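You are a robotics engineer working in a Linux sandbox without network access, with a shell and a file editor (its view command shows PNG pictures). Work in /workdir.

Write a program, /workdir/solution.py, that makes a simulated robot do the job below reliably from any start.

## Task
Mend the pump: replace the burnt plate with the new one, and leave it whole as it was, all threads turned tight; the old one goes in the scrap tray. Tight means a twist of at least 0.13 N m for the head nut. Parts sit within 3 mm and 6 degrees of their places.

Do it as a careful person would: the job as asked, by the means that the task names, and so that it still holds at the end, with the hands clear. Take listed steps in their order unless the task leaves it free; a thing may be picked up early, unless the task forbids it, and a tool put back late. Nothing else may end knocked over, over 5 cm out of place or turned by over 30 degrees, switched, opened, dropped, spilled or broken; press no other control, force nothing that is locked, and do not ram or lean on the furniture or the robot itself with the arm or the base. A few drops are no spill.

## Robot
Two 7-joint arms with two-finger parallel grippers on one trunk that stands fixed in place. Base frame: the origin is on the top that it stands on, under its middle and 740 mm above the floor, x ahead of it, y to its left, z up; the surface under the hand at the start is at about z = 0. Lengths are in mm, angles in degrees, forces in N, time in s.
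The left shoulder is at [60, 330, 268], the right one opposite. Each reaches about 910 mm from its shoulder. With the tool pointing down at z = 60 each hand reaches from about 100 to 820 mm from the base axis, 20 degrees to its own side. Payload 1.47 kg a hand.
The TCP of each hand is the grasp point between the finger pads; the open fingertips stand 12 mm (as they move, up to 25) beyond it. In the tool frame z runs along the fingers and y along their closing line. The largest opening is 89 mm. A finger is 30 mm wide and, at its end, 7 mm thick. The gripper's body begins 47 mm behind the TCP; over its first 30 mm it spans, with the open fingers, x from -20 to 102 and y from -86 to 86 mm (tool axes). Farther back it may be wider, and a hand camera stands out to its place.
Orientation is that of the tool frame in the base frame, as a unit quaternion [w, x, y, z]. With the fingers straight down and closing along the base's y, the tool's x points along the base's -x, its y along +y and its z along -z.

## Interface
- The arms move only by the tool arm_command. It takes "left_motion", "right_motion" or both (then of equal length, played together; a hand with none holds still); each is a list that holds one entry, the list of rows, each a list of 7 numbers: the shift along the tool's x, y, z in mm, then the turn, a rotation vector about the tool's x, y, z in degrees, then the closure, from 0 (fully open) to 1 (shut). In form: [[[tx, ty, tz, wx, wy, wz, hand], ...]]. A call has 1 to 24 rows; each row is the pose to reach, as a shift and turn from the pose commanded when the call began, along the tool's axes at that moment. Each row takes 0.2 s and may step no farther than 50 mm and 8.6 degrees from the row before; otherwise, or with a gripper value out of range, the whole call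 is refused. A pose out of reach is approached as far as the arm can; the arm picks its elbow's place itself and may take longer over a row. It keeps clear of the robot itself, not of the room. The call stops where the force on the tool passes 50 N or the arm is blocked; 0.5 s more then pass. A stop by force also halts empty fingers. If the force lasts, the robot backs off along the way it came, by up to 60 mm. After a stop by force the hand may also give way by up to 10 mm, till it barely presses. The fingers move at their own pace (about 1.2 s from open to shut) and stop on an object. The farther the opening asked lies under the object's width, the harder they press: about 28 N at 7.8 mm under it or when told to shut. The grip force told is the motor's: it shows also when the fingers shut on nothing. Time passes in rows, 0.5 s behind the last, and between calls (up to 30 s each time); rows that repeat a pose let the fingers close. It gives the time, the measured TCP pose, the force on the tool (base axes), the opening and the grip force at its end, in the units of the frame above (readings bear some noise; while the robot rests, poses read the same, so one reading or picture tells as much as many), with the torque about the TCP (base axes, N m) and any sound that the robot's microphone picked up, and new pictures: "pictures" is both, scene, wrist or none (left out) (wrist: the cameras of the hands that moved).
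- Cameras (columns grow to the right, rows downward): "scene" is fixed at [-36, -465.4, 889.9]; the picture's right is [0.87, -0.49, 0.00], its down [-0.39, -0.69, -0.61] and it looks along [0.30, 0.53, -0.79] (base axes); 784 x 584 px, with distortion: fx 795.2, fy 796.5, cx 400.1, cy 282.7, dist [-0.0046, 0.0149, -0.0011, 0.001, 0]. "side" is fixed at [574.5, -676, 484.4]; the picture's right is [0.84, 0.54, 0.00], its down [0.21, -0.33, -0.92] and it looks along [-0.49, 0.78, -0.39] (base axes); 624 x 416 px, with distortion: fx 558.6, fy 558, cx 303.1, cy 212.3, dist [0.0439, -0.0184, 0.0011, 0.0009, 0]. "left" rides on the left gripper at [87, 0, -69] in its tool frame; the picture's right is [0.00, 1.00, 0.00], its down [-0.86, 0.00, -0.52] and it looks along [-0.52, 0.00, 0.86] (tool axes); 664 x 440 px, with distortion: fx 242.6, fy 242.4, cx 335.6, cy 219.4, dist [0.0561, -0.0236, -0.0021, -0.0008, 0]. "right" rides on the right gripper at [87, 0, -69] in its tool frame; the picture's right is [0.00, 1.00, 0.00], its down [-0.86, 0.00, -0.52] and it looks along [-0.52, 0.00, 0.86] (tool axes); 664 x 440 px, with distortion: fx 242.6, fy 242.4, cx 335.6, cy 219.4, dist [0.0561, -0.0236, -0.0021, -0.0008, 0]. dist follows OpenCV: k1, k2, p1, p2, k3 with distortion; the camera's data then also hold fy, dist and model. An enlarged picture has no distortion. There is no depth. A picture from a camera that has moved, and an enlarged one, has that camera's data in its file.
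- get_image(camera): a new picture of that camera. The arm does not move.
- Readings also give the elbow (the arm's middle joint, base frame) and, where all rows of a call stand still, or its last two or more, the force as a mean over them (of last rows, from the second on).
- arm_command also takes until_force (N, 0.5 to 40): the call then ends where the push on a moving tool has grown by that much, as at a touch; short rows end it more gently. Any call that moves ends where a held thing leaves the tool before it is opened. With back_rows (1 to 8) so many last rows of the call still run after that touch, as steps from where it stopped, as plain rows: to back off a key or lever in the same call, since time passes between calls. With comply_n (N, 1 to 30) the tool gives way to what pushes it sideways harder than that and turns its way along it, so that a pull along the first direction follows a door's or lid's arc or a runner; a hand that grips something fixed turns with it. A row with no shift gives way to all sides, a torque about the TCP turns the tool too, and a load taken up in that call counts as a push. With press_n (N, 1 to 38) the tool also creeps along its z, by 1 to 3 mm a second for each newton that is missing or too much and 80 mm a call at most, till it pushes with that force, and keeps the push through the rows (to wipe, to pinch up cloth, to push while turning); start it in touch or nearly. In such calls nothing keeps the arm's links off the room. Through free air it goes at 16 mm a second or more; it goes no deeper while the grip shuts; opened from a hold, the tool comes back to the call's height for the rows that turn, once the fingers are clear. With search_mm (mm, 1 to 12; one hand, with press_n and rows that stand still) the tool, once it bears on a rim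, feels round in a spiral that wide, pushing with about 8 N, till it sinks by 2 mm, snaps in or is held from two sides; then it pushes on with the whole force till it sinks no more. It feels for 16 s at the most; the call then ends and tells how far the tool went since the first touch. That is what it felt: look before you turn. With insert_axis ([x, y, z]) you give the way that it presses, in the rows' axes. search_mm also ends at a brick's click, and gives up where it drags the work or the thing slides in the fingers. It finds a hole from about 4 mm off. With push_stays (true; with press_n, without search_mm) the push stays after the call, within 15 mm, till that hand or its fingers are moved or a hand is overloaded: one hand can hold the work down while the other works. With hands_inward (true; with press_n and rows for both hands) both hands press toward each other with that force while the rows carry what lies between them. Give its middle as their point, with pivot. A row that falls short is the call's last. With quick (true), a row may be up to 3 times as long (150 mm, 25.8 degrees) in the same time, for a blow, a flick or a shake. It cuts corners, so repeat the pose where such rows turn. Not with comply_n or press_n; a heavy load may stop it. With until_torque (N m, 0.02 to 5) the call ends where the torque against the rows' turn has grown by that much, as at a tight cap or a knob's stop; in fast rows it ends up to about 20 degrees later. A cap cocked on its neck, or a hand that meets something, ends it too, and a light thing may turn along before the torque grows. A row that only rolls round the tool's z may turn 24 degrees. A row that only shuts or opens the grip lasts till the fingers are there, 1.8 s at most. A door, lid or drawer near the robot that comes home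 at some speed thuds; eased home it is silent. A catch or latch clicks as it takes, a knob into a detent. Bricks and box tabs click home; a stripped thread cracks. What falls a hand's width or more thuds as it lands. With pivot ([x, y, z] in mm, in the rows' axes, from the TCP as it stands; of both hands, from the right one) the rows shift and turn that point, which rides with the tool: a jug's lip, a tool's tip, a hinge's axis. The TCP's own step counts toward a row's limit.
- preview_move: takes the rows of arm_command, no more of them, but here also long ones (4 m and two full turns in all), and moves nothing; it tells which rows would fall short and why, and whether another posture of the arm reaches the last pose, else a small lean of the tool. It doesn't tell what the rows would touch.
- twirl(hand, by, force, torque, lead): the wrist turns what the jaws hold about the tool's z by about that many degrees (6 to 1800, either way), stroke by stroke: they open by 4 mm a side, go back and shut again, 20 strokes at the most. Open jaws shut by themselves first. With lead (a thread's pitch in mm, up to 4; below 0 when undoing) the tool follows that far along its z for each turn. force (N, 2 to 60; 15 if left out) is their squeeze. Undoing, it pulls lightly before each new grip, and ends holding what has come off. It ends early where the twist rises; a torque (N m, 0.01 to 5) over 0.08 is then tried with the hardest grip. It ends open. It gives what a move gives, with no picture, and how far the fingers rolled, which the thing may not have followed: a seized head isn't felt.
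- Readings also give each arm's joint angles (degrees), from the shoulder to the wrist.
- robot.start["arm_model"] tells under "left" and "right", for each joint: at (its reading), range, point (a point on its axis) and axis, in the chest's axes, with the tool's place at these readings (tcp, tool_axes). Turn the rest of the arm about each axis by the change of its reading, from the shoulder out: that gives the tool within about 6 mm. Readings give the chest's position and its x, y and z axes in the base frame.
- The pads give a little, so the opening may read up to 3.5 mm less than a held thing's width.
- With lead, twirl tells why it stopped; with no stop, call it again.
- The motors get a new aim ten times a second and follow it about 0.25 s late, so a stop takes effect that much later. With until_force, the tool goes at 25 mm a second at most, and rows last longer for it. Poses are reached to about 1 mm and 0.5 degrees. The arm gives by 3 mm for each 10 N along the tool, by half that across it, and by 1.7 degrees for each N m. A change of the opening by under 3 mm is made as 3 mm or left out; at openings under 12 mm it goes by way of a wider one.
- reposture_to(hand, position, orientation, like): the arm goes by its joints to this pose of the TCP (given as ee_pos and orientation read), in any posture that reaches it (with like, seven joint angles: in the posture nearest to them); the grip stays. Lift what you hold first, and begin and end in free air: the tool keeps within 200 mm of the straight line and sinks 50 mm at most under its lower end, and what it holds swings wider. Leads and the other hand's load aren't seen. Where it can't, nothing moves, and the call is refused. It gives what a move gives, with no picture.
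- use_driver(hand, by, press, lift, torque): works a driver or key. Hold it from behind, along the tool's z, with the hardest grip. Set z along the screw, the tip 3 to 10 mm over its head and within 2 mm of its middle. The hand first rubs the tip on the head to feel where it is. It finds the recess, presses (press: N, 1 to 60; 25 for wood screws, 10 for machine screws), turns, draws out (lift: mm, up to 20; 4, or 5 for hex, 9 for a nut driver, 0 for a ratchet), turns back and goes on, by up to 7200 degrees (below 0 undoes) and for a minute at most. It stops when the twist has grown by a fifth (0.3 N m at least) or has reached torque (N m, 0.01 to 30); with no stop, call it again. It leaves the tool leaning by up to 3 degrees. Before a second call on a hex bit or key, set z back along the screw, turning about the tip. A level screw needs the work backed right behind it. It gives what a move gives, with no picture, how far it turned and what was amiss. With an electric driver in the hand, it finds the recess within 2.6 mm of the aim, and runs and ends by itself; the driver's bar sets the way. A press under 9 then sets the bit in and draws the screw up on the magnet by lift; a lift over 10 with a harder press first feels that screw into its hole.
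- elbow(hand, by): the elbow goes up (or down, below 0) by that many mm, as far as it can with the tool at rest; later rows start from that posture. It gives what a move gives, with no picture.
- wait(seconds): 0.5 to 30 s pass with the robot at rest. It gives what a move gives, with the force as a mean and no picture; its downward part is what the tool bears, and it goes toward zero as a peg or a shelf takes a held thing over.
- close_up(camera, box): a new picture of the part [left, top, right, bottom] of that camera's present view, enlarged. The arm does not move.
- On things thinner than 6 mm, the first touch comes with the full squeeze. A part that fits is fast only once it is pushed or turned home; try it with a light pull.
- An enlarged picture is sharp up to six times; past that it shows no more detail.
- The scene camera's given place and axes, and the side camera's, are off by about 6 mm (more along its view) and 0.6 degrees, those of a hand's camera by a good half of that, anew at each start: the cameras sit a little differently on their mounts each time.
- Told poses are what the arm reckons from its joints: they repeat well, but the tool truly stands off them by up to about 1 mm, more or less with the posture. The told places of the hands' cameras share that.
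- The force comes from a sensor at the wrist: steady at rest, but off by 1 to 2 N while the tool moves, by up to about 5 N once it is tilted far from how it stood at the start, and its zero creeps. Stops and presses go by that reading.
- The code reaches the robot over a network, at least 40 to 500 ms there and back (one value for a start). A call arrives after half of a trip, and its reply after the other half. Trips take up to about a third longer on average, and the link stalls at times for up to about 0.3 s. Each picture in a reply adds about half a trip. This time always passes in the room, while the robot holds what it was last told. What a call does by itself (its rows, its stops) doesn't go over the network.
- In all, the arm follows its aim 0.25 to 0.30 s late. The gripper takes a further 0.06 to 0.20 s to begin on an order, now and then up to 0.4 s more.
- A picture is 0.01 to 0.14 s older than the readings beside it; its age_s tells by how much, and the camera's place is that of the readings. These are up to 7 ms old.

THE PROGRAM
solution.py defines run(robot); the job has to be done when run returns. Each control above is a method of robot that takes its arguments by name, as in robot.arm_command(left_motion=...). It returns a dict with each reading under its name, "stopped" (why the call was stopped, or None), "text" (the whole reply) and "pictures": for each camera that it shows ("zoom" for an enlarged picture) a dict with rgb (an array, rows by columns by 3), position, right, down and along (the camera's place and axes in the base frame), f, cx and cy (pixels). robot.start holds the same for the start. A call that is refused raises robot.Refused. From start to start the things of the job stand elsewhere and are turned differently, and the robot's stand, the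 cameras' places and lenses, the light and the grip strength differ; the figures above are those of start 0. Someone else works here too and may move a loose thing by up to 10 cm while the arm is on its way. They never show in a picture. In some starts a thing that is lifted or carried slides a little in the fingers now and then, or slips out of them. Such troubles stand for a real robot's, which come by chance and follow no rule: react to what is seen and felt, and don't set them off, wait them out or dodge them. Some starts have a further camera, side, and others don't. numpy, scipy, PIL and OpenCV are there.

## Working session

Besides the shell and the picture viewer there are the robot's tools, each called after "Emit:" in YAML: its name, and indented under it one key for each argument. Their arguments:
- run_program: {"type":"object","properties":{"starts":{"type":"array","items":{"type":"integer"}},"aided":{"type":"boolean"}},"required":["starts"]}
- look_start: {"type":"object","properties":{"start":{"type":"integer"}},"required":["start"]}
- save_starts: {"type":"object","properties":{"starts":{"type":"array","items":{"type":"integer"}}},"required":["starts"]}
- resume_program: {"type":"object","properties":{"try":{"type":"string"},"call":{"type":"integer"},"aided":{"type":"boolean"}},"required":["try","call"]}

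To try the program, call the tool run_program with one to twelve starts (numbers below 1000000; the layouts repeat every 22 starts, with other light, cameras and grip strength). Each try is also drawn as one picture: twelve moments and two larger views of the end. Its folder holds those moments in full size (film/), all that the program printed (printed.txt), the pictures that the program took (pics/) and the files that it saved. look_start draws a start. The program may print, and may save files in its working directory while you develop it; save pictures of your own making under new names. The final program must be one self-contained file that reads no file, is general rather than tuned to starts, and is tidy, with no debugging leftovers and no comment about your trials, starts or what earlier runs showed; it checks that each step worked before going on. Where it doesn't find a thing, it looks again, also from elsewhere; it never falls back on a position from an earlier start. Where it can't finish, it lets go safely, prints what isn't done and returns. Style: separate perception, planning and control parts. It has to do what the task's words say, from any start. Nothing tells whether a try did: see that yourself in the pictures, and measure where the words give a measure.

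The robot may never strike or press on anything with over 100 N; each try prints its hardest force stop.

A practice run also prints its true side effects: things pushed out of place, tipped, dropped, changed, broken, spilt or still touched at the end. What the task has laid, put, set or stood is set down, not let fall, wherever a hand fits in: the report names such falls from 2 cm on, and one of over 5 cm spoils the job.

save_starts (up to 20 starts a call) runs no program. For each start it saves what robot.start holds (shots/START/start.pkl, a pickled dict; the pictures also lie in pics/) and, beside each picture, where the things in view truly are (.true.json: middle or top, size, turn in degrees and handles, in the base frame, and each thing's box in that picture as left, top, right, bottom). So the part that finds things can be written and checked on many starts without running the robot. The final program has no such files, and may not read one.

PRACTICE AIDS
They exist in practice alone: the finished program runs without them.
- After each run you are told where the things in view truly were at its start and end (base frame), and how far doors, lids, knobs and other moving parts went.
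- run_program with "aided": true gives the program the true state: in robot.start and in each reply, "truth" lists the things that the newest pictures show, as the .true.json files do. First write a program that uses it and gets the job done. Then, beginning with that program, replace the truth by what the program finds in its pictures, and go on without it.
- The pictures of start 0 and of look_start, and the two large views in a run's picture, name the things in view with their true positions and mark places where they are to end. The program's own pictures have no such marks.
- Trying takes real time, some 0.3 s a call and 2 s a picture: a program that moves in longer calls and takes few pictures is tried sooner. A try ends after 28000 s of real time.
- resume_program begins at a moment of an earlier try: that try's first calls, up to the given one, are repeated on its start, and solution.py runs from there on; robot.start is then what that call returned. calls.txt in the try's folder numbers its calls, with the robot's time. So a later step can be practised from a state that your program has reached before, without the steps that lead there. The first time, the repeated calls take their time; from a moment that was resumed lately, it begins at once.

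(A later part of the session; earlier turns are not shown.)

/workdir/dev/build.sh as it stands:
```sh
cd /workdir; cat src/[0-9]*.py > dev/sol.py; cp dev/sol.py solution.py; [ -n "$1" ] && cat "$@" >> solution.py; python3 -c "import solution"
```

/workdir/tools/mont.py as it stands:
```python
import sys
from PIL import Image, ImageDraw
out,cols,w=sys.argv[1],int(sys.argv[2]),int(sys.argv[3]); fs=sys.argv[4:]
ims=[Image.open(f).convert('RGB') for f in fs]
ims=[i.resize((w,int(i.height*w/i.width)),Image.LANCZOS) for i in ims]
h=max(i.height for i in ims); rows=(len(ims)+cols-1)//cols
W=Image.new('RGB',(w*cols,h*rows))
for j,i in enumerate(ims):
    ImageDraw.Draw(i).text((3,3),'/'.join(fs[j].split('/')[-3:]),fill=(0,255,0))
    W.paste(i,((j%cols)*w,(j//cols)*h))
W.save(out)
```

View /workdir/dev/ends045.png

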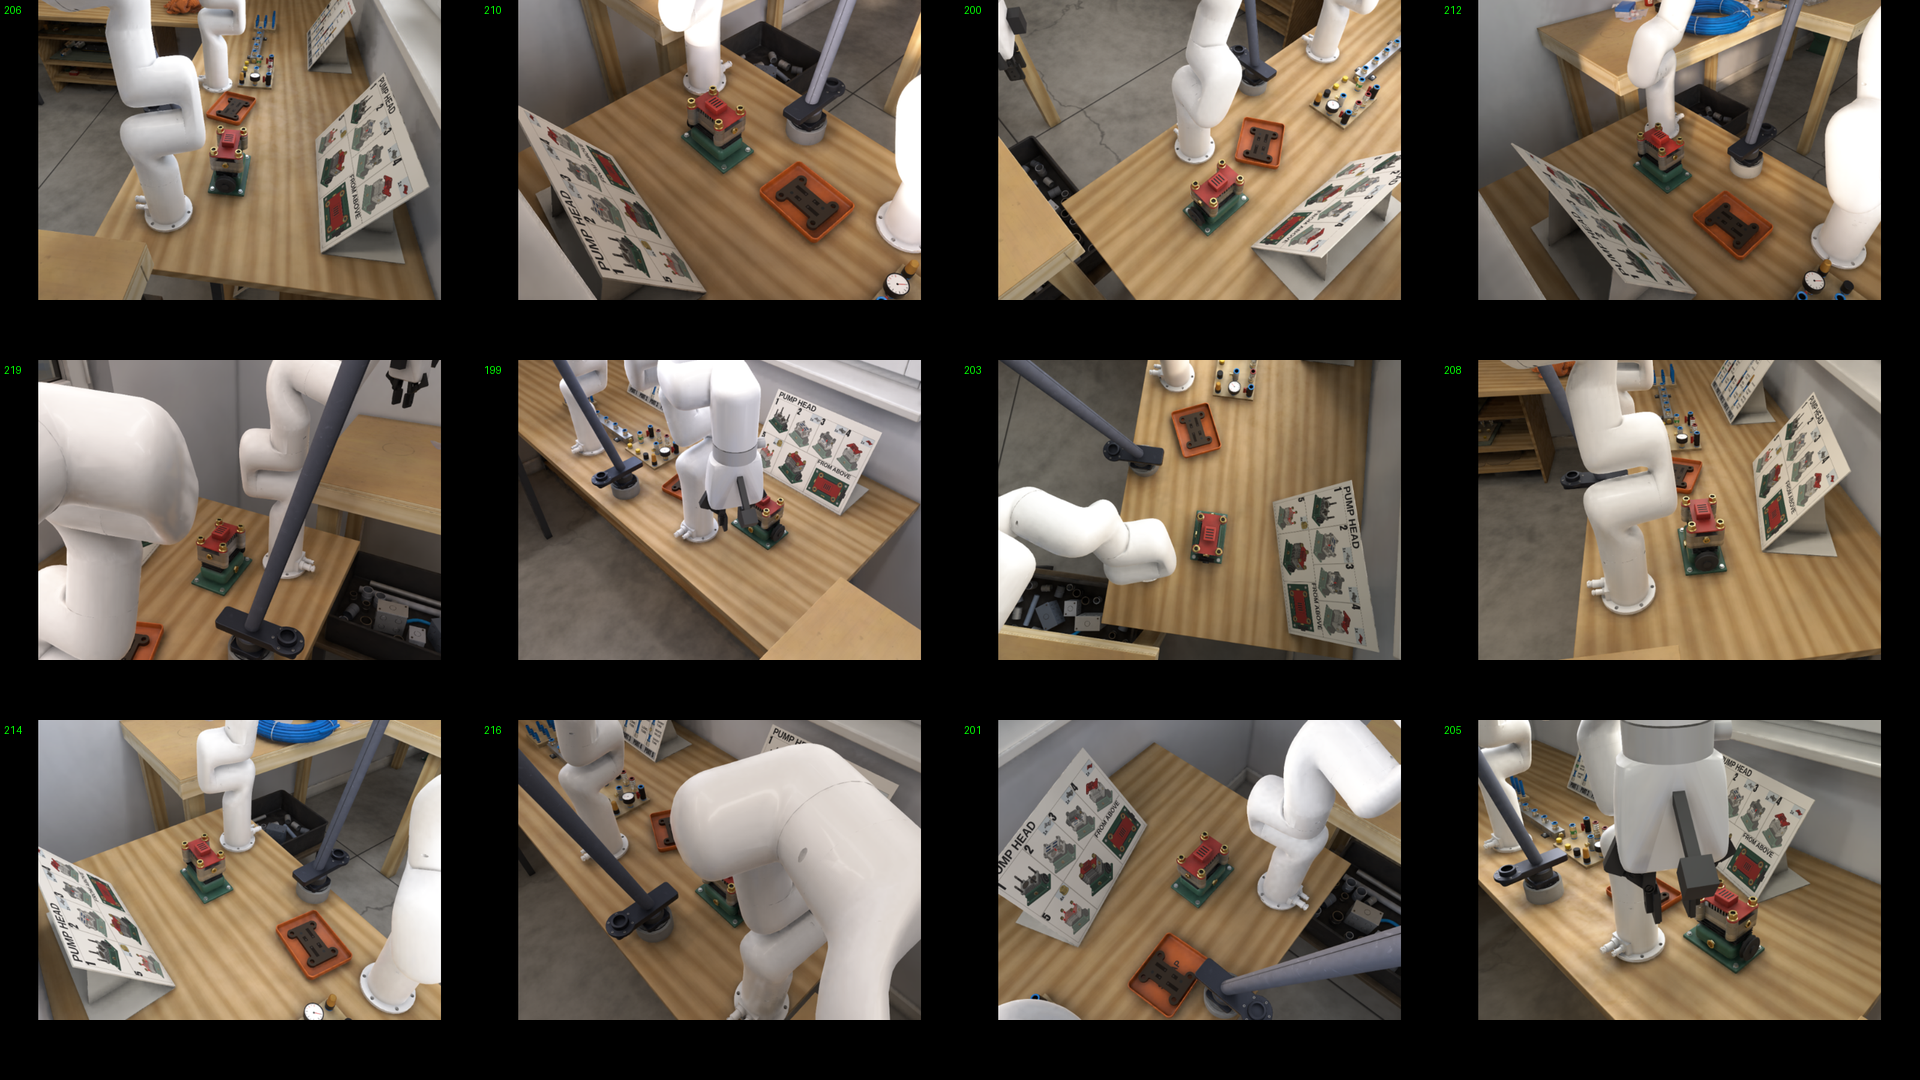

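```bash
cd /workdir && sh dev/build.sh dev/log.py && tail -30 dev/log.py
```

```text
find_resting = _wrapfind(find_resting, 'rest'); find_held = _wrapfind(find_held, 'held')
_match0 = match_nut
def match_nut(view, expected):
    r = _match0(view, expected)
    L('  #', _N[0], 'match exp', _pz(expected), round(float(r[0]), 2), _name(r[1]), _pz(r[2]), _tr(NUT, r[2]))
    v = _copy.copy(view); v.rgb = view.rgb.astype(np.uint8); pickle.dump((dict(v.__dict__), expected), open(f'v{_N[0]}_match.pkl', 'wb')); cv2.imwrite(f'v{_N[0]}_match.png', v.rgb[..., ::-1])
    return r
_search0 = search
def search(views, shape, around, reach, *a):
    r = _search0(views, shape, around, reach, *a)
    if reach[0] > 100: L('  # search', _name(shape), _pz(r[0]), round(r[1], 2))
    return r
def _wrapm(cls, name, show=lambda r: ''):
    f = getattr(cls, name)
    def g(self, *a, **k):
        L('>>', name, *[getattr(x, 'name', x) for x in a if isinstance(x, (Thing, str))])
        try: r = f(self, *a, **k)
        except Setback as e: L('!! SETBACK in', name, e); raise
        if show(r): L('<<', name, show(r))
        return r
    setattr(cls, name, g)
for _m in ('carry', 'drag', 'find_again', 'unscrew', 'screw_on', 'fit', 'set_down', 'put_in_tray', 'tip_over', 'seek_on_studs', 'tighten', 'inspect', 'measure_pump', 'leave'): _wrapm(Job, _m)
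_wrapm(Planner, 'grasp', lambda r: f'{r[0]:.1f} {r[1] and (r[1][0], _pz(r[1][1]))}'); _wrapm(Planner, 'drag', lambda r: f'{r[0]:.1f}')
_run0 = run
def run(robot):
    global _LOG
    _LOG = open('log.txt', 'w'); t0 = time.time()
    try: _run0(_Proxy(robot))
    except Exception: L(traceback.format_exc()); print(traceback.format_exc()[-600:])
    L('real', time.time() - t0)
```

Emit:
run_program:
  starts: [201]
  aided: true

```text
start 201: the program ran to its end; ended at 1663 s after 786 calls; force stops 0; side effects: none; picture: runs/046_start201/film.png
truly, at the start (base frame, mm): new plate middle [264.0, -391.0, 5.0], turned -151.0 degrees; finned cylinder head middle [250.0, -220.0, 106.0], turned -90.0 degrees; red air shroud middle [250.0, -220.0, 133.0], turned -90.0 degrees; head nut middle [217.0, -173.0, 133.0], turned -90.0 degrees; head nut middle [283.0, -173.0, 133.0], turned -90.0 degrees; head nut middle [217.0, -267.0, 133.0], turned -90.0 degrees; head nut middle [283.0, -267.0, 133.0], turned -90.0 degrees; burnt plate middle [250.0, -220.0, 85.0], turned -90.0 degrees; scrap top [138.0, 45.0, 4.0], turned -85.0 degrees; pump leaflet middle [525.0, -23.0, 133.0], turned -71.0 degrees; scrap tray middle [138.0, 45.0, 11.0], turned -85.0 degrees
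truly, at the end (base frame, mm): new plate middle [250.0, -220.0, 85.0], turned -90.0 degrees; finned cylinder head middle [251.0, -220.0, 106.0], turned -90.0 degrees; red air shroud middle [250.0, -220.0, 133.0], turned -90.0 degrees; head nut middle [217.0, -173.0, 133.0], turned 8.0 degrees; head nut middle [283.0, -173.0, 133.0], turned 57.0 degrees; head nut middle [217.0, -267.0, 133.0], turned -7.0 degrees; head nut middle [283.0, -267.0, 133.0], turned 35.0 degrees; burnt plate middle [148.0, 56.0, 9.0], turned -85.0 degrees; scrap top [138.0, 45.0, 4.0], turned -85.0 degrees
While bringing the cylinder head to its seat: the hand met something on its way down.
Looking for the cylinder head.
The first nut is tight at 0.22 N m.
The second nut is tight at 0.25 N m.
The third nut is tight at 0.22 N m.
The fourth nut is tight at 0.20 N m.
The pump is mended, and the burnt plate is in the scrap tray.
```

```bash
cd /workdir && md5sum solution.py solution_v045.py runs/045_start201/solution.py && diff -r src src_v045 && echo "src unchanged" && cat > solution.py <<'E'
def run(robot):
    print(robot.start.get('stopped'))
    print({k: v for k, v in robot.start.items() if k.startswith('right_') and 'joint' not in k})
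E
```

```text
e9ccca093e5ab2dd431bde6c101c3008  solution.py
09a7a8ce50cc593fe78c6c660bd7ae1e  solution_v045.py
09a7a8ce50cc593fe78c6c660bd7ae1e  runs/045_start201/solution.py
src unchanged
```

Emit:
resume_program:
  try: "045_start201"
  call: 470

```text
start 201: the program ran to its end; ended at 956 s after 0 calls; force stops 0; side effects: cp shroud is still touched; picture: runs/047_start201/film.png
truly, at the start (base frame, mm): new plate middle [264.0, -391.0, 5.0], turned -151.0 degrees; finned cylinder head middle [250.0, -220.0, 106.0], turned -90.0 degrees; red air shroud middle [250.0, -220.0, 133.0], turned -90.0 degrees; head nut middle [217.0, -173.0, 133.0], turned -90.0 degrees; head nut middle [283.0, -173.0, 133.0], turned -90.0 degrees; head nut middle [217.0, -267.0, 133.0], turned -90.0 degrees; head nut middle [283.0, -267.0, 133.0], turned -90.0 degrees; burnt plate middle [250.0, -220.0, 85.0], turned -90.0 degrees; scrap top [138.0, 45.0, 4.0], turned -85.0 degrees; pump leaflet middle [525.0, -23.0, 133.0], turned -71.0 degrees; scrap tray middle [138.0, 45.0, 11.0], turned -85.0 degrees
truly, at the end (base frame, mm): new plate middle [251.0, -220.0, 85.0], turned -90.0 degrees; finned cylinder head middle [251.0, -220.0, 106.0], turned -90.0 degrees; red air shroud middle [295.0, 81.0, 118.0], turned -90.0 degrees; head nut middle [309.0, -56.0, 8.0], turned -91.0 degrees; head nut middle [370.0, -85.0, 8.0], turned -23.0 degrees; head nut middle [370.0, -265.0, 8.0], turned -148.0 degrees; head nut middle [385.0, -339.0, 8.0], turned -91.0 degrees; burnt plate middle [138.0, 55.0, 9.0], turned -175.0 degrees; scrap top [138.0, 45.0, 4.0], turned -85.0 degrees; scrap tray middle [138.0, 45.0, 11.0], turned -85.0 degrees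; push-in gauge middle [267.0, 289.0, 32.0], turned -90.0 degrees; red-handled valve middle [316.0, 289.0, 38.0], turned -90.0 degrees; bronze silencer middle [212.0, 289.0, 36.0], turned -90.0 degrees; pump leaflet middle [525.0, -23.0, 133.0], turned -71.0 degrees; push-in coupler middle [322.0, 343.0, 40.0], turned -90.0 degrees; white flow valve middle [261.0, 343.0, 35.0], turned -90.0 degrees
None
{'right_ee_pos': [295.2, 81.5, 138.0], 'right_orientation': [-0.001, 0.706, 0.708, 0.001], 'right_force': [-1.8, -0.2, -0.7], 'right_torque': [0.01, -0.26, -0.01], 'right_width': 33.9, 'right_gripper_force': 24.0, 'right_elbow': [121.0, -263.1, 550.8]}
```

```bash
cd /workdir && grep -n "def screw_on" src/5_job.py && sed -n '/def screw_on/,/def tighten/p' src/5_job.py && sed -n '/^class Hand/,$p' src/4_control.py | head -190; awk '$1>=698{d=$2-p; printf "%s:%s(%.1f) ", $1, substr($4,1,3), d} {p=$2} END{print ""}' runs/045_start201/calls.txt
```

```text
535:    def screw_on(self, hand, nut):
    def screw_on(self, hand, nut):
        """Starts a held nut on its stud, runs it down and tightens it."""
        low, high = self.planner.sweep(nut)
        start = raised(nut.seat, NUT_RISE)
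        heading = azimuth(hand.side, start[:3, 3]) + high
        pose = frame(start[:3, 3], heading - yaw_of(hand.grip))
        for shift in FEELING_STEPS:
            above = self.hold_over(hand, nut, pose, has_touched=any(shift))
            tool = frame((*shift, 0.0)) @ pose @ hand.grip
            hand.ease_to(raised(tool, 6.0))
            slack_force = hand.read('force')
            hand.creep_to(raised(tool, -4.0))
            hand.turn(hand.grip, min(high - low, 120), 8.0, THREAD_PITCH, until_torque=SNUG)
            if hand.is_held_down(slack_force):
                break
            hand.rise_to(above)
        else:
            self.fail_at(hand, tool, 'its thread did not catch')
        self.release(hand, frame(start[:3, 3], yaw_of(hand.pose)))
        nut.pose, nut.fitted = raised(nut.pose, -THREAD_PITCH * (high - hand.twist) / 360), True
        hand.follow([self.planner.on_nut(nut, hand.twist)])
        self.run_down(hand, nut, low, high)
        hand.set_opening(NUT.opening)
        hand.follow([raised(hand.pose, 45.0)])
        hand.raise_elbow()
        return True

    def run_down(self, hand, nut, low, high):
        """With open jaws round a nut on its stud: turns it on, stroke by stroke, till it is tight on its seat."""
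        grip, slack_torque = self.planner.nut_grip(nut), hand.read('torque')[2]
        stops = 0
        for _ in range(math.ceil(10 * 360 / (high - low))):
            flats = yaw_of(nut.pose) - azimuth(hand.side, nut.pose[:3, 3])
            self.regrip(hand, nut, high + 10 - (high + 10 - flats) % 60)
            stopped = False
            while not stopped and hand.stuck_at is None and hand.twist > low + 6:
                before, near_seat = hand.twist, nut.pose[2, 3] < NUT_SEAT + 2.5
                stopped = hand.turn(grip, min(before - low, 120 if near_seat else 240), 5.0 if near_seat else 24.0,
                                    THREAD_PITCH, until_torque=SNUG)
                height = max(NUT_SEAT, nut.pose[2, 3] - THREAD_PITCH * (before - hand.twist) / 360)
                nut.pose = frame((*nut.pose[:2, 3], height), yaw_of(hand.pose))
            if stopped and near_seat and self.tighten(hand, nut, slack_torque):
                return
            stops += stopped
            if stops == 4:
                break
        raise Setback('it does not get tight on its seat')

    def tighten(self, hand, nut, slack_torque):
class Hand:
    """One arm with its gripper and camera."""

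    def __init__(self, robot, side):
        self.robot, self.side = robot, side
        self.readings = robot.start
        self.opening = FULL_OPENING       # as last asked
        self.load = None                  # the part between the jaws
        self.grip = None                  # the tool's pose in that part's frame
        self.stuck_at = None              # a pose that the arm has just failed to reach
        self.stride = 30.0                # in free air, in mm for each row
        self.mounting = np.zeros(6)
        self.calibrated = False
        self.lens = View(robot.start['pictures'][side], self.pose, self.opening, self.mounting)

    def read(self, name):
        return self.readings[f'{self.side}_{name}']

    @property
    def pose(self):
        pose = frame(self.read('ee_pos'))
        pose[:3, :3] = Rotation.from_quat(np.roll(self.read('orientation'), -1)).as_matrix()
        return pose

    @property
    def twist(self):
        """Like twist_of, but counted the way round in which the wrist is wound."""
        angles = self.read('joint angles')
        wound = OUTWARD[self.side] * (angles[4] + angles[6])
        return wound + wrap(twist_of(self.side, self.pose) - wound)

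    @property
    def wrist_is_flipped(self):
        """Whether the wrist has gone over into its mirror posture, in which it soon meets its limits."""
        return abs(self.read('joint angles')[4]) > 135.0

    @property
    def load_pose(self):
        return self.pose @ np.linalg.inv(self.grip)

    @property
    def body(self):
        """Points that fill the hand and the underside of its load, in the tool frame."""
        if self.load is None:
            return gripper_points(self.opening)
        return np.vstack([gripper_points(self.load.shape.width),
                          transform(np.linalg.inv(self.grip), self.load.shape.underside)])

    def holds(self, shape):
        return -4.0 < self.read('width') - shape.width < 4.0

    def check_load(self):
        if self.load and not self.holds(self.load.shape):
            raise Setback(f'the {self.load.name} has slipped out')

    def motion(self, steps):
        """The argument for steps; a step's seventh number, where it has one, is a new opening."""
        rows = []
        for step in steps:
            self.opening = step[6] if len(step) > 6 else self.opening
            rows.append([float(value) for value in (*step[:6], 1.0 - self.opening / FULL_OPENING)])
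        return {f'{self.side}_motion': [rows]}

    def play(self, steps, **options):
        """Runs steps from the present pose; returns whether they were stopped."""
        self.readings = self.robot.arm_command(**self.motion(steps), **options)
        return bool(self.readings['stopped'])

    def set_opening(self, opening):
        self.play([[0, 0, 0, 0, 0, 0, opening]])

    def follow(self, poses, stride=30.0, **options):
        """Moves through poses in rows of at most stride mm; returns whether it was stopped."""
        poses = list(poses)
        while poses:
            start = last = self.pose
            steps = []
            while poses and len(steps) < MOST_ROWS:
                step = step_between(last, poses[0])
                count = math.ceil(max(np.linalg.norm(step[:3]) / stride, np.linalg.norm(step[3:]) / 8.0))
                last = poses.pop(0) if count <= 1 else last @ step_pose(step / count)
                steps.append(step_between(start, last))
            if self.play(steps, **options):
                return True
            miss = step_between(self.pose, last)
            if np.linalg.norm(miss[:3]) > 7.0 or np.linalg.norm(miss[3:]) > 4.0:
                self.stuck_at = last
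                raise Setback('the arm fell short of a pose')
        return False

    def travel(self, route):
        """Follows a route through free air, and keeps the elbow up. After a bump it goes more slowly."""
        for first in range(0, len(route), 20):
            stopped = self.follow(route[first:first + 20], self.stride)
            if not stopped:
                self.raise_elbow()
            self.check_load()
            if stopped:
                self.stuck_at, self.stride = route[-1], 10.0
                raise Setback('the arm was stopped on its way')

    def raise_elbow(self):
        self.readings = self.robot.elbow(hand=self.side, by=300)

    def reposture(self, goal, joint_angles):
        """Swings by the joints to a pose, in the posture that is nearest to the given one."""
        orientation = np.roll(Rotation.from_matrix(goal[:3, :3]).as_quat(), 1)
        self.readings = self.robot.reposture_to(hand=self.side, position=goal[:3, 3].tolist(),
                                                orientation=orientation.tolist(), like=list(joint_angles))
        self.stuck_at = None

    def can_reach(self, poses):
        steps = [step_between(self.pose, pose) for pose in poses]
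        for before, step in zip(steps, steps[1:]):
            other_way = step[3:] * (1.0 - 360.0 / max(np.linalg.norm(step[3:]), 1e-6))
            step[3:] = min((step[3:], other_way), key=lambda turn: math.dist(turn, before[3:]))
        return 'fall short' not in self.robot.preview_move(**self.motion(steps))['text']

    def check_reach(self, poses):
        if not self.can_reach(poses):
            self.stuck_at = poses[-1]
            raise Setback('the arm cannot reach there')

    def line_up(self, goal):
        """Moves level to straight over a goal, provided that the arm can go on down to it."""
        above = raised(goal, self.pose[2, 3] - goal[2, 3])
        self.check_reach([above, goal])
        self.follow([above])

    def rise_to(self, pose):
        """Moves straight up to the height of a pose."""
        self.follow([raised(self.pose, pose[2, 3] - self.pose[2, 3])])

    def ease_to(self, goal, force=8.0):
        """Moves with care; returns whether it got there without a touch."""
        return not self.follow([goal], 10.0, until_force=force)

    def creep_to(self, goal, force=4.0):
        """Like ease_to, but so slowly that a touch is a gentle one."""
        return not self.follow([goal], 1.5, until_force=force)

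    def turn(self, grip, angle, rate=24.0, lead=0.0, opening=None, **options):
        """Turns about the upright axis of the part that a grip is on, clockwise from above.

        It sinks by lead for each whole turn; an opening is set first. Returns whether the turn was stopped.
        """
        rate = rate if np.allclose(grip[:3, 2], (0.0, 0.0, -1.0)) else min(rate, 8.0)
        angles = np.linspace(0.0, angle, max(1, math.ceil(abs(angle) / rate)) + 1)[1:]
        steps = [step_between(grip, frame((0.0, 0.0, -lead * turned / 360), -turned) @ grip) for turned in angles]
        goal = self.twist - angle
        stopped = self.play([[0, 0, 0, 0, 0, 0, opening]] * bool(opening) + steps, **options)
        if not stopped and abs(self.twist - goal) > 5.0:
            self.stuck_at = self.pose
        return stopped

    def is_held_down(self, slack_force):
        """Pulls lightly on what the jaws hold. If it resists, the pull is taken off; if not, it stays lifted."""
        start = self.pose
        side_load = np.subtract(self.read('force'), slack_force) @ start[:3, :2]
        self.play([[*(SIDEWAYS_GIVE * side_load), -1.5, 0, 0, 0]] * 2)
        resists = self.read('force')[2] < slack_force[2] - 1.5 or not self.creep_to(raised(start, 7.0))
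        if resists:
            self.play([[0, 0, 1.5, 0, 0, 0]])
        return resists

    def view(self, picture):
        load = self.load and transform(self.load_pose, self.load.shape.outline)
        return View(picture, self.pose, self.read('width'), self.mounting, load)

    def look(self):
        return self.view(self.robot.get_image(camera=self.side)['pictures'][self.side])

    def close_up(self, points):
        """An enlarged view of the place where the points are."""
        box = self.lens.box_round(transform(self.lens.tool @ np.linalg.inv(self.pose), points))
        return self.view(self.robot.close_up(camera=self.side, box=box)['pictures']['zoom'])
698:arm(1.7) 699:arm(3.3) 700:arm(3.2) 701:arm(1.8) 702:arm(2.7) 703:arm(3.2) 704:arm(1.7) 705:arm(2.7) 706:arm(3.7) 707:arm(1.8) 708:arm(5.6) 709:arm(5.5) 710:arm(3.4) 711:arm(1.5) 712:arm(5.4) 713:arm(1.4) 714:arm(1.4) 715:arm(1.4) 716:arm(1.3) 717:arm(1.3) 718:arm(1.2) 719:elb(1.0) 720:pre(1.0) 721:arm(3.9) 722:elb(1.1) 723:clo(0.2) 724:pre(0.4) 725:arm(0.9) 726:arm(3.0) 727:arm(1.5) 728:arm(3.0) 729:elb(1.0) 730:clo(0.3) 731:pre(0.9) 732:arm(4.5) 733:elb(1.0) 734:clo(0.2) 735:pre(0.7) 736:arm(0.9) 737:arm(2.7) 738:arm(2.1) 739:arm(4.5) 740:arm(1.2) 741:arm(0.9) 742:arm(1.2) 743:arm(0.9) 744:arm(4.0) 745:arm(1.7) 746:arm(4.1) 747:arm(4.4) 748:arm(2.0) 749:arm(4.3) 750:arm(4.3) 751:arm(1.6) 752:arm(3.7) 753:arm(4.1) 754:arm(1.6) 755:arm(3.9) 756:arm(4.3) 757:arm(1.8) 758:arm(4.5) 759:arm(4.2) 760:arm(1.7) 761:arm(4.2) 762:arm(4.3) 763:arm(1.8) 764:arm(3.8) 765:arm(4.1) 766:arm(1.7) 767:arm(4.2) 768:arm(4.3) 769:arm(1.7) 770:arm(4.0) 771:arm(4.2) 772:arm(1.5) 773:arm(3.7) 774:arm(4.3) 775:arm(1.6) 776:arm(5.2) 777:arm(4.4) 778:arm(1.5) 779:arm(4.1) 780:arm(4.8) 781:arm(1.8) 782:arm(3.9) 783:arm(4.3) 784:arm(1.8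) 785:arm(5.4) 786:arm(4.1) 787:arm(1.8) 788:arm(5.5) 789:arm(4.4) 790:arm(1.7) 791:arm(5.6) 792:arm(4.4) 793:arm(1.7) 794:arm(5.5) 795:arm(4.7) 796:arm(1.6) 797:arm(2.2) 798:arm(1.3) 799:arm(1.4) 800:arm(1.3) 801:arm(1.3) 802:arm(1.2) 803:elb(1.0) 804:arm(1.9) 805:elb(1.2) 806:clo(0.2) 807:arm(5.1) 808:elb(1.2) 809:arm(3.4) 810:elb(1.5) 
```

Emit:
resume_program:
  try: "045_start201"
  call: 655

```text
start 201: the program ran to its end; ended at 1326 s after 0 calls; force stops 1, the hardest at 50 N; side effects: none; picture: runs/048_start201/film.png
truly, at the start (base frame, mm): new plate middle [264.0, -391.0, 5.0], turned -151.0 degrees; finned cylinder head middle [250.0, -220.0, 106.0], turned -90.0 degrees; red air shroud middle [250.0, -220.0, 133.0], turned -90.0 degrees; head nut middle [217.0, -173.0, 133.0], turned -90.0 degrees; head nut middle [283.0, -173.0, 133.0], turned -90.0 degrees; head nut middle [217.0, -267.0, 133.0], turned -90.0 degrees; head nut middle [283.0, -267.0, 133.0], turned -90.0 degrees; burnt plate middle [250.0, -220.0, 85.0], turned -90.0 degrees; scrap top [138.0, 45.0, 4.0], turned -85.0 degrees; pump leaflet middle [525.0, -23.0, 133.0], turned -71.0 degrees; scrap tray middle [138.0, 45.0, 11.0], turned -85.0 degrees
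truly, at the end (base frame, mm): new plate middle [251.0, -220.0, 85.0], turned -90.0 degrees; finned cylinder head middle [251.0, -220.0, 106.0], turned -90.0 degrees; red air shroud middle [251.0, -220.0, 133.0], turned -90.0 degrees; head nut middle [217.0, -173.0, 133.0], turned 8.0 degrees; head nut middle [370.0, -85.0, 8.0], turned -23.0 degrees; head nut middle [370.0, -265.0, 8.0], turned -148.0 degrees; head nut middle [283.0, -267.0, 133.0], turned -34.0 degrees; burnt plate middle [138.0, 55.0, 9.0], turned -175.0 degrees; scrap top [138.0, 45.0, 4.0], turned -85.0 degrees; pump leaflet middle [525.0, -23.0, 133.0], turned -71.0 degrees; scrap tray middle [138.0, 45.0, 11.0], turned -85.0 degrees
None
{'right_ee_pos': [283.1, -267.1, 155.1], 'right_orientation': [0.0, 0.844, -0.536, -0.003], 'right_force': [-1.6, 0.3, 0.6], 'right_mean force': [-1.68, 0.23, 0.55], 'right_torque': [-0.05, -0.24, -0.02], 'right_width': 27.5, 'right_gripper_force': 0.0, 'right_elbow': [-133.2, -263.0, 485.1]}
```

Emit:
resume_program:
  try: "045_start201"
  call: 564

```text
start 201: the program ran to its end; ended at 1144 s after 0 calls; force stops 0; side effects: cp nut3 is still touched; picture: runs/049_start201/film.png
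truly, at the start (base frame, mm): new plate middle [264.0, -391.0, 5.0], turned -151.0 degrees; finned cylinder head middle [250.0, -220.0, 106.0], turned -90.0 degrees; red air shroud middle [250.0, -220.0, 133.0], turned -90.0 degrees; head nut middle [217.0, -173.0, 133.0], turned -90.0 degrees; head nut middle [283.0, -173.0, 133.0], turned -90.0 degrees; head nut middle [217.0, -267.0, 133.0], turned -90.0 degrees; head nut middle [283.0, -267.0, 133.0], turned -90.0 degrees; burnt plate middle [250.0, -220.0, 85.0], turned -90.0 degrees; scrap top [138.0, 45.0, 4.0], turned -85.0 degrees; pump leaflet middle [525.0, -23.0, 133.0], turned -71.0 degrees; scrap tray middle [138.0, 45.0, 11.0], turned -85.0 degrees
truly, at the end (base frame, mm): new plate middle [251.0, -220.0, 85.0], turned -90.0 degrees; finned cylinder head middle [251.0, -220.0, 106.0], turned -90.0 degrees; red air shroud middle [251.0, -220.0, 133.0], turned -90.0 degrees; head nut middle [217.0, -173.0, 133.0], turned 8.0 degrees; head nut middle [370.0, -85.0, 8.0], turned -23.0 degrees; head nut middle [370.0, -265.0, 8.0], turned -148.0 degrees; head nut middle [283.0, -267.0, 142.0], turned -75.0 degrees; burnt plate middle [138.0, 55.0, 9.0], turned -175.0 degrees; scrap top [138.0, 45.0, 4.0], turned -85.0 degrees; pump leaflet middle [525.0, -23.0, 133.0], turned -71.0 degrees; scrap tray middle [138.0, 45.0, 11.0], turned -85.0 degrees
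None
{'right_ee_pos': [282.4, -266.9, 165.0], 'right_orientation': [0.002, 0.991, 0.134, -0.004], 'right_force': [-3.6, 0.0, 3.2], 'right_torque': [-0.03, -0.27, 0.0], 'right_width': 17.3, 'right_gripper_force': 26.0, 'right_elbow': [-131.0, -305.1, 494.8]}
```

```bash
cd /workdir && cat solution.py | head -5 && cp solution.py dev/probe.py && python3 tools/mont.py dev/m.png 4 400 $(ls runs/045_start201/pics/*zoom.png | awk -F/ '{n=$NF+0; if (n>=0) print}' | tail -22 | head -16) && ls runs/045_start201/pics/*zoom.png | tail -22 | xargs -n1 basename | tr '\n' ' '
```

```text
def run(robot):
    print(robot.start.get('stopped'))
    print({k: v for k, v in robot.start.items() if k.startswith('right_') and 'joint' not in k})
536_zoom.png 540_zoom.png 547_zoom.png 551_zoom.png 604_zoom.png 611_zoom.png 616_zoom.png 628_zoom.png 629_zoom.png 634_zoom.png 642_zoom.png 646_zoom.png 653_zoom.png 658_zoom.png 670_zoom.png 724_zoom.png 731_zoom.png 735_zoom.png 785_zoom.png 792_zoom.png 796_zoom.png 871_zoom.png 
```

Emit:
resume_program:
  try: "045_start201"
  call: 617

```text
start 201: the program ran to its end; ended at 1226 s after 0 calls; force stops 1, the hardest at 50 N; side effects: cp nut3 is still touched; picture: runs/050_start201/film.png
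truly, at the start (base frame, mm): new plate middle [264.0, -391.0, 5.0], turned -151.0 degrees; finned cylinder head middle [250.0, -220.0, 106.0], turned -90.0 degrees; red air shroud middle [250.0, -220.0, 133.0], turned -90.0 degrees; head nut middle [217.0, -173.0, 133.0], turned -90.0 degrees; head nut middle [283.0, -173.0, 133.0], turned -90.0 degrees; head nut middle [217.0, -267.0, 133.0], turned -90.0 degrees; head nut middle [283.0, -267.0, 133.0], turned -90.0 degrees; burnt plate middle [250.0, -220.0, 85.0], turned -90.0 degrees; scrap top [138.0, 45.0, 4.0], turned -85.0 degrees; pump leaflet middle [525.0, -23.0, 133.0], turned -71.0 degrees; scrap tray middle [138.0, 45.0, 11.0], turned -85.0 degrees
truly, at the end (base frame, mm): new plate middle [251.0, -220.0, 85.0], turned -90.0 degrees; finned cylinder head middle [251.0, -220.0, 106.0], turned -90.0 degrees; red air shroud middle [251.0, -220.0, 133.0], turned -90.0 degrees; head nut middle [217.0, -173.0, 133.0], turned 8.0 degrees; head nut middle [370.0, -85.0, 8.0], turned -23.0 degrees; head nut middle [370.0, -265.0, 8.0], turned -148.0 degrees; head nut middle [283.0, -267.0, 141.0], turned -75.0 degrees; burnt plate middle [138.0, 55.0, 9.0], turned -175.0 degrees; scrap top [138.0, 45.0, 4.0], turned -85.0 degrees; pump leaflet middle [525.0, -23.0, 133.0], turned -71.0 degrees; scrap tray middle [138.0, 45.0, 11.0], turned -85.0 degrees
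None
{'right_ee_pos': [280.7, -267.7, 164.8], 'right_orientation': [0.0, 0.991, 0.136, -0.014], 'right_force': [-6.6, 1.1, -0.6], 'right_torque': [0.05, -0.15, 0.02], 'right_width': 17.3, 'right_gripper_force': 21.6, 'right_elbow': [-123.0, -332.1, 502.8]}
```

Emit:
resume_program:
  try: "045_start201"
  call: 567

```text
start 201: the program ran to its end; ended at 1148 s after 0 calls; force stops 0; side effects: cp nut3 is still touched; picture: runs/051_start201/film.png
truly, at the start (base frame, mm): new plate middle [264.0, -391.0, 5.0], turned -151.0 degrees; finned cylinder head middle [250.0, -220.0, 106.0], turned -90.0 degrees; red air shroud middle [250.0, -220.0, 133.0], turned -90.0 degrees; head nut middle [217.0, -173.0, 133.0], turned -90.0 degrees; head nut middle [283.0, -173.0, 133.0], turned -90.0 degrees; head nut middle [217.0, -267.0, 133.0], turned -90.0 degrees; head nut middle [283.0, -267.0, 133.0], turned -90.0 degrees; burnt plate middle [250.0, -220.0, 85.0], turned -90.0 degrees; scrap top [138.0, 45.0, 4.0], turned -85.0 degrees; pump leaflet middle [525.0, -23.0, 133.0], turned -71.0 degrees; scrap tray middle [138.0, 45.0, 11.0], turned -85.0 degrees
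truly, at the end (base frame, mm): new plate middle [251.0, -220.0, 85.0], turned -90.0 degrees; finned cylinder head middle [251.0, -220.0, 106.0], turned -90.0 degrees; red air shroud middle [251.0, -220.0, 133.0], turned -90.0 degrees; head nut middle [217.0, -173.0, 133.0], turned 8.0 degrees; head nut middle [370.0, -85.0, 8.0], turned -23.0 degrees; head nut middle [370.0, -265.0, 8.0], turned -148.0 degrees; head nut middle [283.0, -267.0, 197.0], turned -75.0 degrees; burnt plate middle [138.0, 55.0, 9.0], turned -175.0 degrees; scrap top [138.0, 45.0, 4.0], turned -85.0 degrees; pump leaflet middle [525.0, -23.0, 133.0], turned -71.0 degrees; scrap tray middle [138.0, 45.0, 11.0], turned -85.0 degrees
None
{'right_ee_pos': [281.3, -267.1, 218.5], 'right_orientation': [0.001, 0.991, 0.132, -0.007], 'right_force': [-1.8, 0.1, 0.2], 'right_torque': [-0.03, -0.24, 0.0], 'right_width': 17.3, 'right_gripper_force': 26.0, 'right_elbow': [-140.0, -304.1, 486.8]}
```

```bash
cd /workdir && cp solution_v045.py solution.py && md5sum solution.py && python3 tools/mont.py dev/m.png 4 400 runs/045_start201/pics/{604,611,616,628,629,634,642,646,653,658,670}_zoom.png && sed -n '/def hold_over/,/def set_down/p' src/5_job.py | head -40; grep -n "FEELING_STEPS" src/*.py
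```

```text
09a7a8ce50cc593fe78c6c660bd7ae1e  solution.py
    def hold_over(self, hand, part, pose, has_touched=False):
        """Carries the load to straight over a pose and sees that it has not slid much on the way.

        A load that has touched something may have swung right round, so it has to be made out anew.
        """
        planned = pose @ hand.grip
        self.go_over(hand, part, part.shape, pose, hand.grip)
        seen = self.check_grip(hand)
        tool = pose @ hand.grip
        if np.abs(step_between(planned, tool)).max() > 5.0 or (has_touched and not seen):
            raise Setback('it has slid in the fingers')
        hand.line_up(tool)
        return hand.pose

    def lower_and_release(self, hand, part, pose, above, sag=0.0):
        """Lowers the load till it rests at the pose's height, and lets go.

        It may hang askew and so be lower than known, by sag; then it is pressed level in the jaws.
        """
        tool, force = pose @ hand.grip, 4.0 + sag / 4
        sag = max(sag, -transform(tool, hand.body)[:, 2].min())
        if (not hand.ease_to(raised(tool, sag + 7.0)) or hand.creep_to(raised(tool, -7.0), force)
                or hand.pose[2, 3] > tool[2, 3] + sag + 4.0 or not hand.holds(part.shape)):
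            hand.rise_to(above)
            self.fail_at(hand, tool, 'it did not come to rest at the right height')
        self.release(hand, pose)
        hand.follow([above])

    def release(self, hand, pose):
        hand.load.pose = pose
        hand.set_opening(hand.load.shape.opening)
        hand.load = None

    def set_down(self, hand, part, pose, sag):
src/3_planning.py:18:FEELING_STEPS = [(0.0, 0.0)] + [(radius * math.cos(angle), radius * math.sin(angle))
src/5_job.py:475:        for shift in FEELING_STEPS:
src/5_job.py:541:        for shift in FEELING_STEPS:
```

View /workdir/dev/m.png

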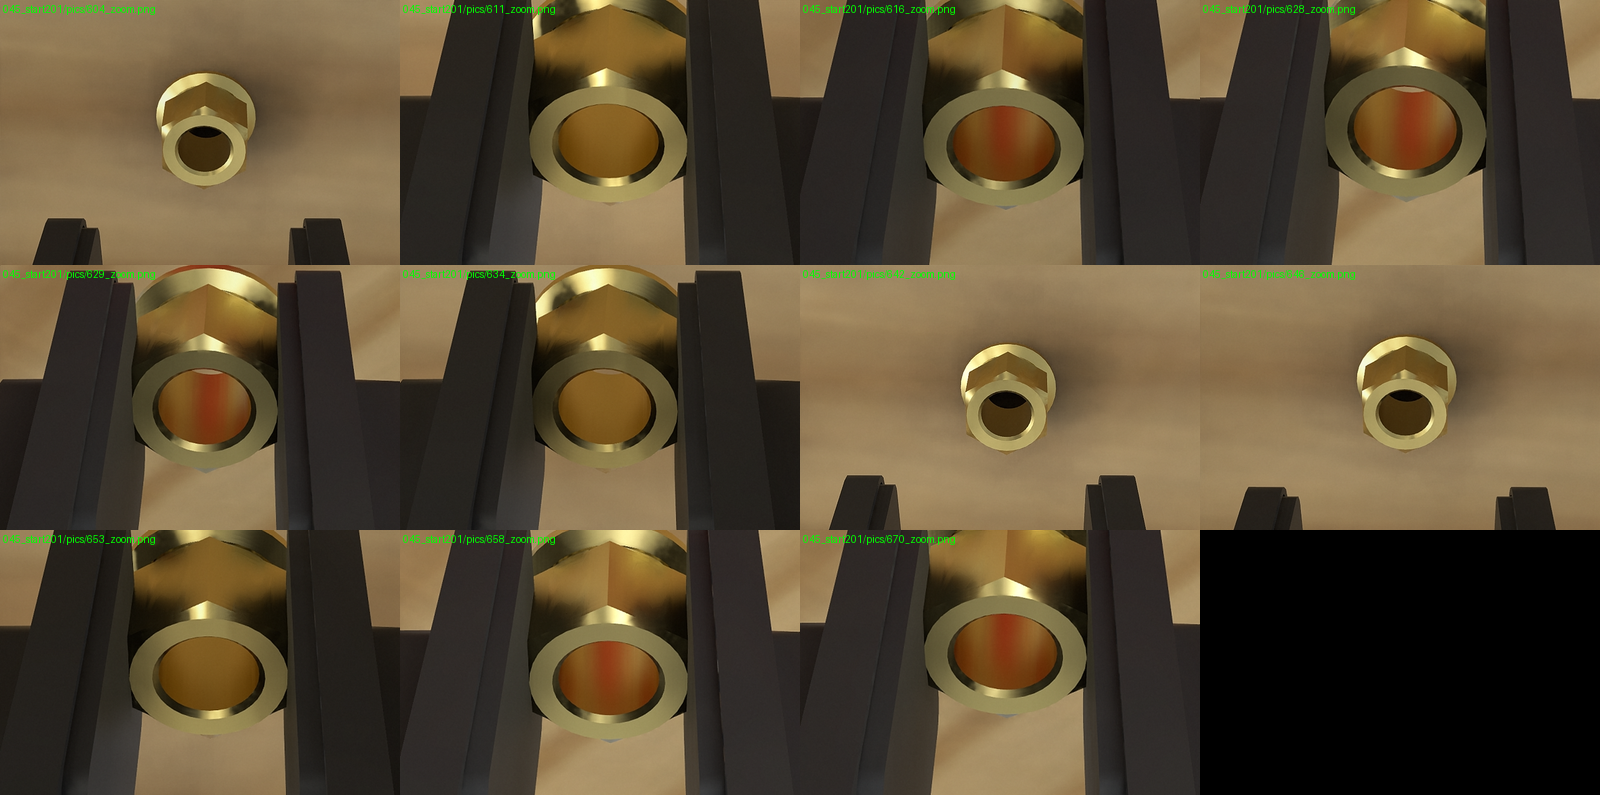

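```bash
cd /workdir && cp dev/probe.py solution.py
```

```text
(no output)
```

Emit:
resume_program:
  try: "045_start201"
  call: 605

```text
start 201: the program ran to its end; ended at 1206 s after 0 calls; force stops 1, the hardest at 50 N; side effects: cp nut3 is still touched; picture: runs/052_start201/film.png
truly, at the start (base frame, mm): new plate middle [264.0, -391.0, 5.0], turned -151.0 degrees; finned cylinder head middle [250.0, -220.0, 106.0], turned -90.0 degrees; red air shroud middle [250.0, -220.0, 133.0], turned -90.0 degrees; head nut middle [217.0, -173.0, 133.0], turned -90.0 degrees; head nut middle [283.0, -173.0, 133.0], turned -90.0 degrees; head nut middle [217.0, -267.0, 133.0], turned -90.0 degrees; head nut middle [283.0, -267.0, 133.0], turned -90.0 degrees; burnt plate middle [250.0, -220.0, 85.0], turned -90.0 degrees; scrap top [138.0, 45.0, 4.0], turned -85.0 degrees; pump leaflet middle [525.0, -23.0, 133.0], turned -71.0 degrees; scrap tray middle [138.0, 45.0, 11.0], turned -85.0 degrees
truly, at the end (base frame, mm): new plate middle [251.0, -220.0, 85.0], turned -90.0 degrees; finned cylinder head middle [251.0, -220.0, 106.0], turned -90.0 degrees; red air shroud middle [251.0, -220.0, 133.0], turned -90.0 degrees; head nut middle [217.0, -173.0, 133.0], turned 8.0 degrees; head nut middle [370.0, -85.0, 8.0], turned -23.0 degrees; head nut middle [370.0, -265.0, 8.0], turned -148.0 degrees; head nut middle [282.0, -267.0, 143.0], turned -73.0 degrees; burnt plate middle [138.0, 55.0, 9.0], turned -175.0 degrees; scrap top [138.0, 45.0, 4.0], turned -85.0 degrees; pump leaflet middle [525.0, -23.0, 133.0], turned -71.0 degrees; scrap tray middle [138.0, 45.0, 11.0], turned -85.0 degrees
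None
{'right_ee_pos': [282.9, -266.8, 165.1], 'right_orientation': [-0.002, 0.99, 0.138, -0.008], 'right_force': [2.4, -0.6, 0.2], 'right_torque': [-0.06, -0.46, -0.01], 'right_width': 17.3, 'right_gripper_force': 21.6, 'right_elbow': [-127.0, -316.1, 498.8]}
```

```bash
cd /workdir && cp solution_v045.py solution.py && md5sum solution.py
```

```text
09a7a8ce50cc593fe78c6c660bd7ae1e  solution.py
```

```bash
cd /workdir && cp dev/probe.py solution.py
```

```text
(no output)
```

Emit:
resume_program:
  try: "045_start201"
  call: 604

```text
start 201: the program ran to its end; ended at 1202 s after 0 calls; force stops 1, the hardest at 50 N; side effects: cp nut3 is still touched; picture: runs/053_start201/film.png
truly, at the start (base frame, mm): new plate middle [264.0, -391.0, 5.0], turned -151.0 degrees; finned cylinder head middle [250.0, -220.0, 106.0], turned -90.0 degrees; red air shroud middle [250.0, -220.0, 133.0], turned -90.0 degrees; head nut middle [217.0, -173.0, 133.0], turned -90.0 degrees; head nut middle [283.0, -173.0, 133.0], turned -90.0 degrees; head nut middle [217.0, -267.0, 133.0], turned -90.0 degrees; head nut middle [283.0, -267.0, 133.0], turned -90.0 degrees; burnt plate middle [250.0, -220.0, 85.0], turned -90.0 degrees; scrap top [138.0, 45.0, 4.0], turned -85.0 degrees; pump leaflet middle [525.0, -23.0, 133.0], turned -71.0 degrees; scrap tray middle [138.0, 45.0, 11.0], turned -85.0 degrees
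truly, at the end (base frame, mm): new plate middle [251.0, -220.0, 85.0], turned -90.0 degrees; finned cylinder head middle [251.0, -220.0, 106.0], turned -90.0 degrees; red air shroud middle [251.0, -220.0, 133.0], turned -90.0 degrees; head nut middle [217.0, -173.0, 133.0], turned 8.0 degrees; head nut middle [370.0, -85.0, 8.0], turned -23.0 degrees; head nut middle [370.0, -265.0, 8.0], turned -148.0 degrees; head nut middle [283.0, -267.0, 143.0], turned 47.0 degrees; burnt plate middle [138.0, 55.0, 9.0], turned -175.0 degrees; scrap top [138.0, 45.0, 4.0], turned -85.0 degrees; pump leaflet middle [525.0, -23.0, 133.0], turned -71.0 degrees; scrap tray middle [138.0, 45.0, 11.0], turned -85.0 degrees
stopped in row 4 (right hand): the force on the tool passed its limit at 50 N (the readings are from after the stop); the commanded pose is now the measured one
{'right_ee_pos': [282.7, -267.3, 165.1], 'right_orientation': [0.003, 0.374, 0.928, 0.001], 'right_force': [-1.9, 1.0, 0.1], 'right_torque': [-0.05, -0.32, 0.0], 'right_width': 17.3, 'right_gripper_force': 21.7, 'right_elbow': [-104.0, -424.1, 497.8]}
```

```bash
cd /workdir && cp solution_v045.py solution.py && md5sum solution.py
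```

```text
09a7a8ce50cc593fe78c6c660bd7ae1e  solution.py
```

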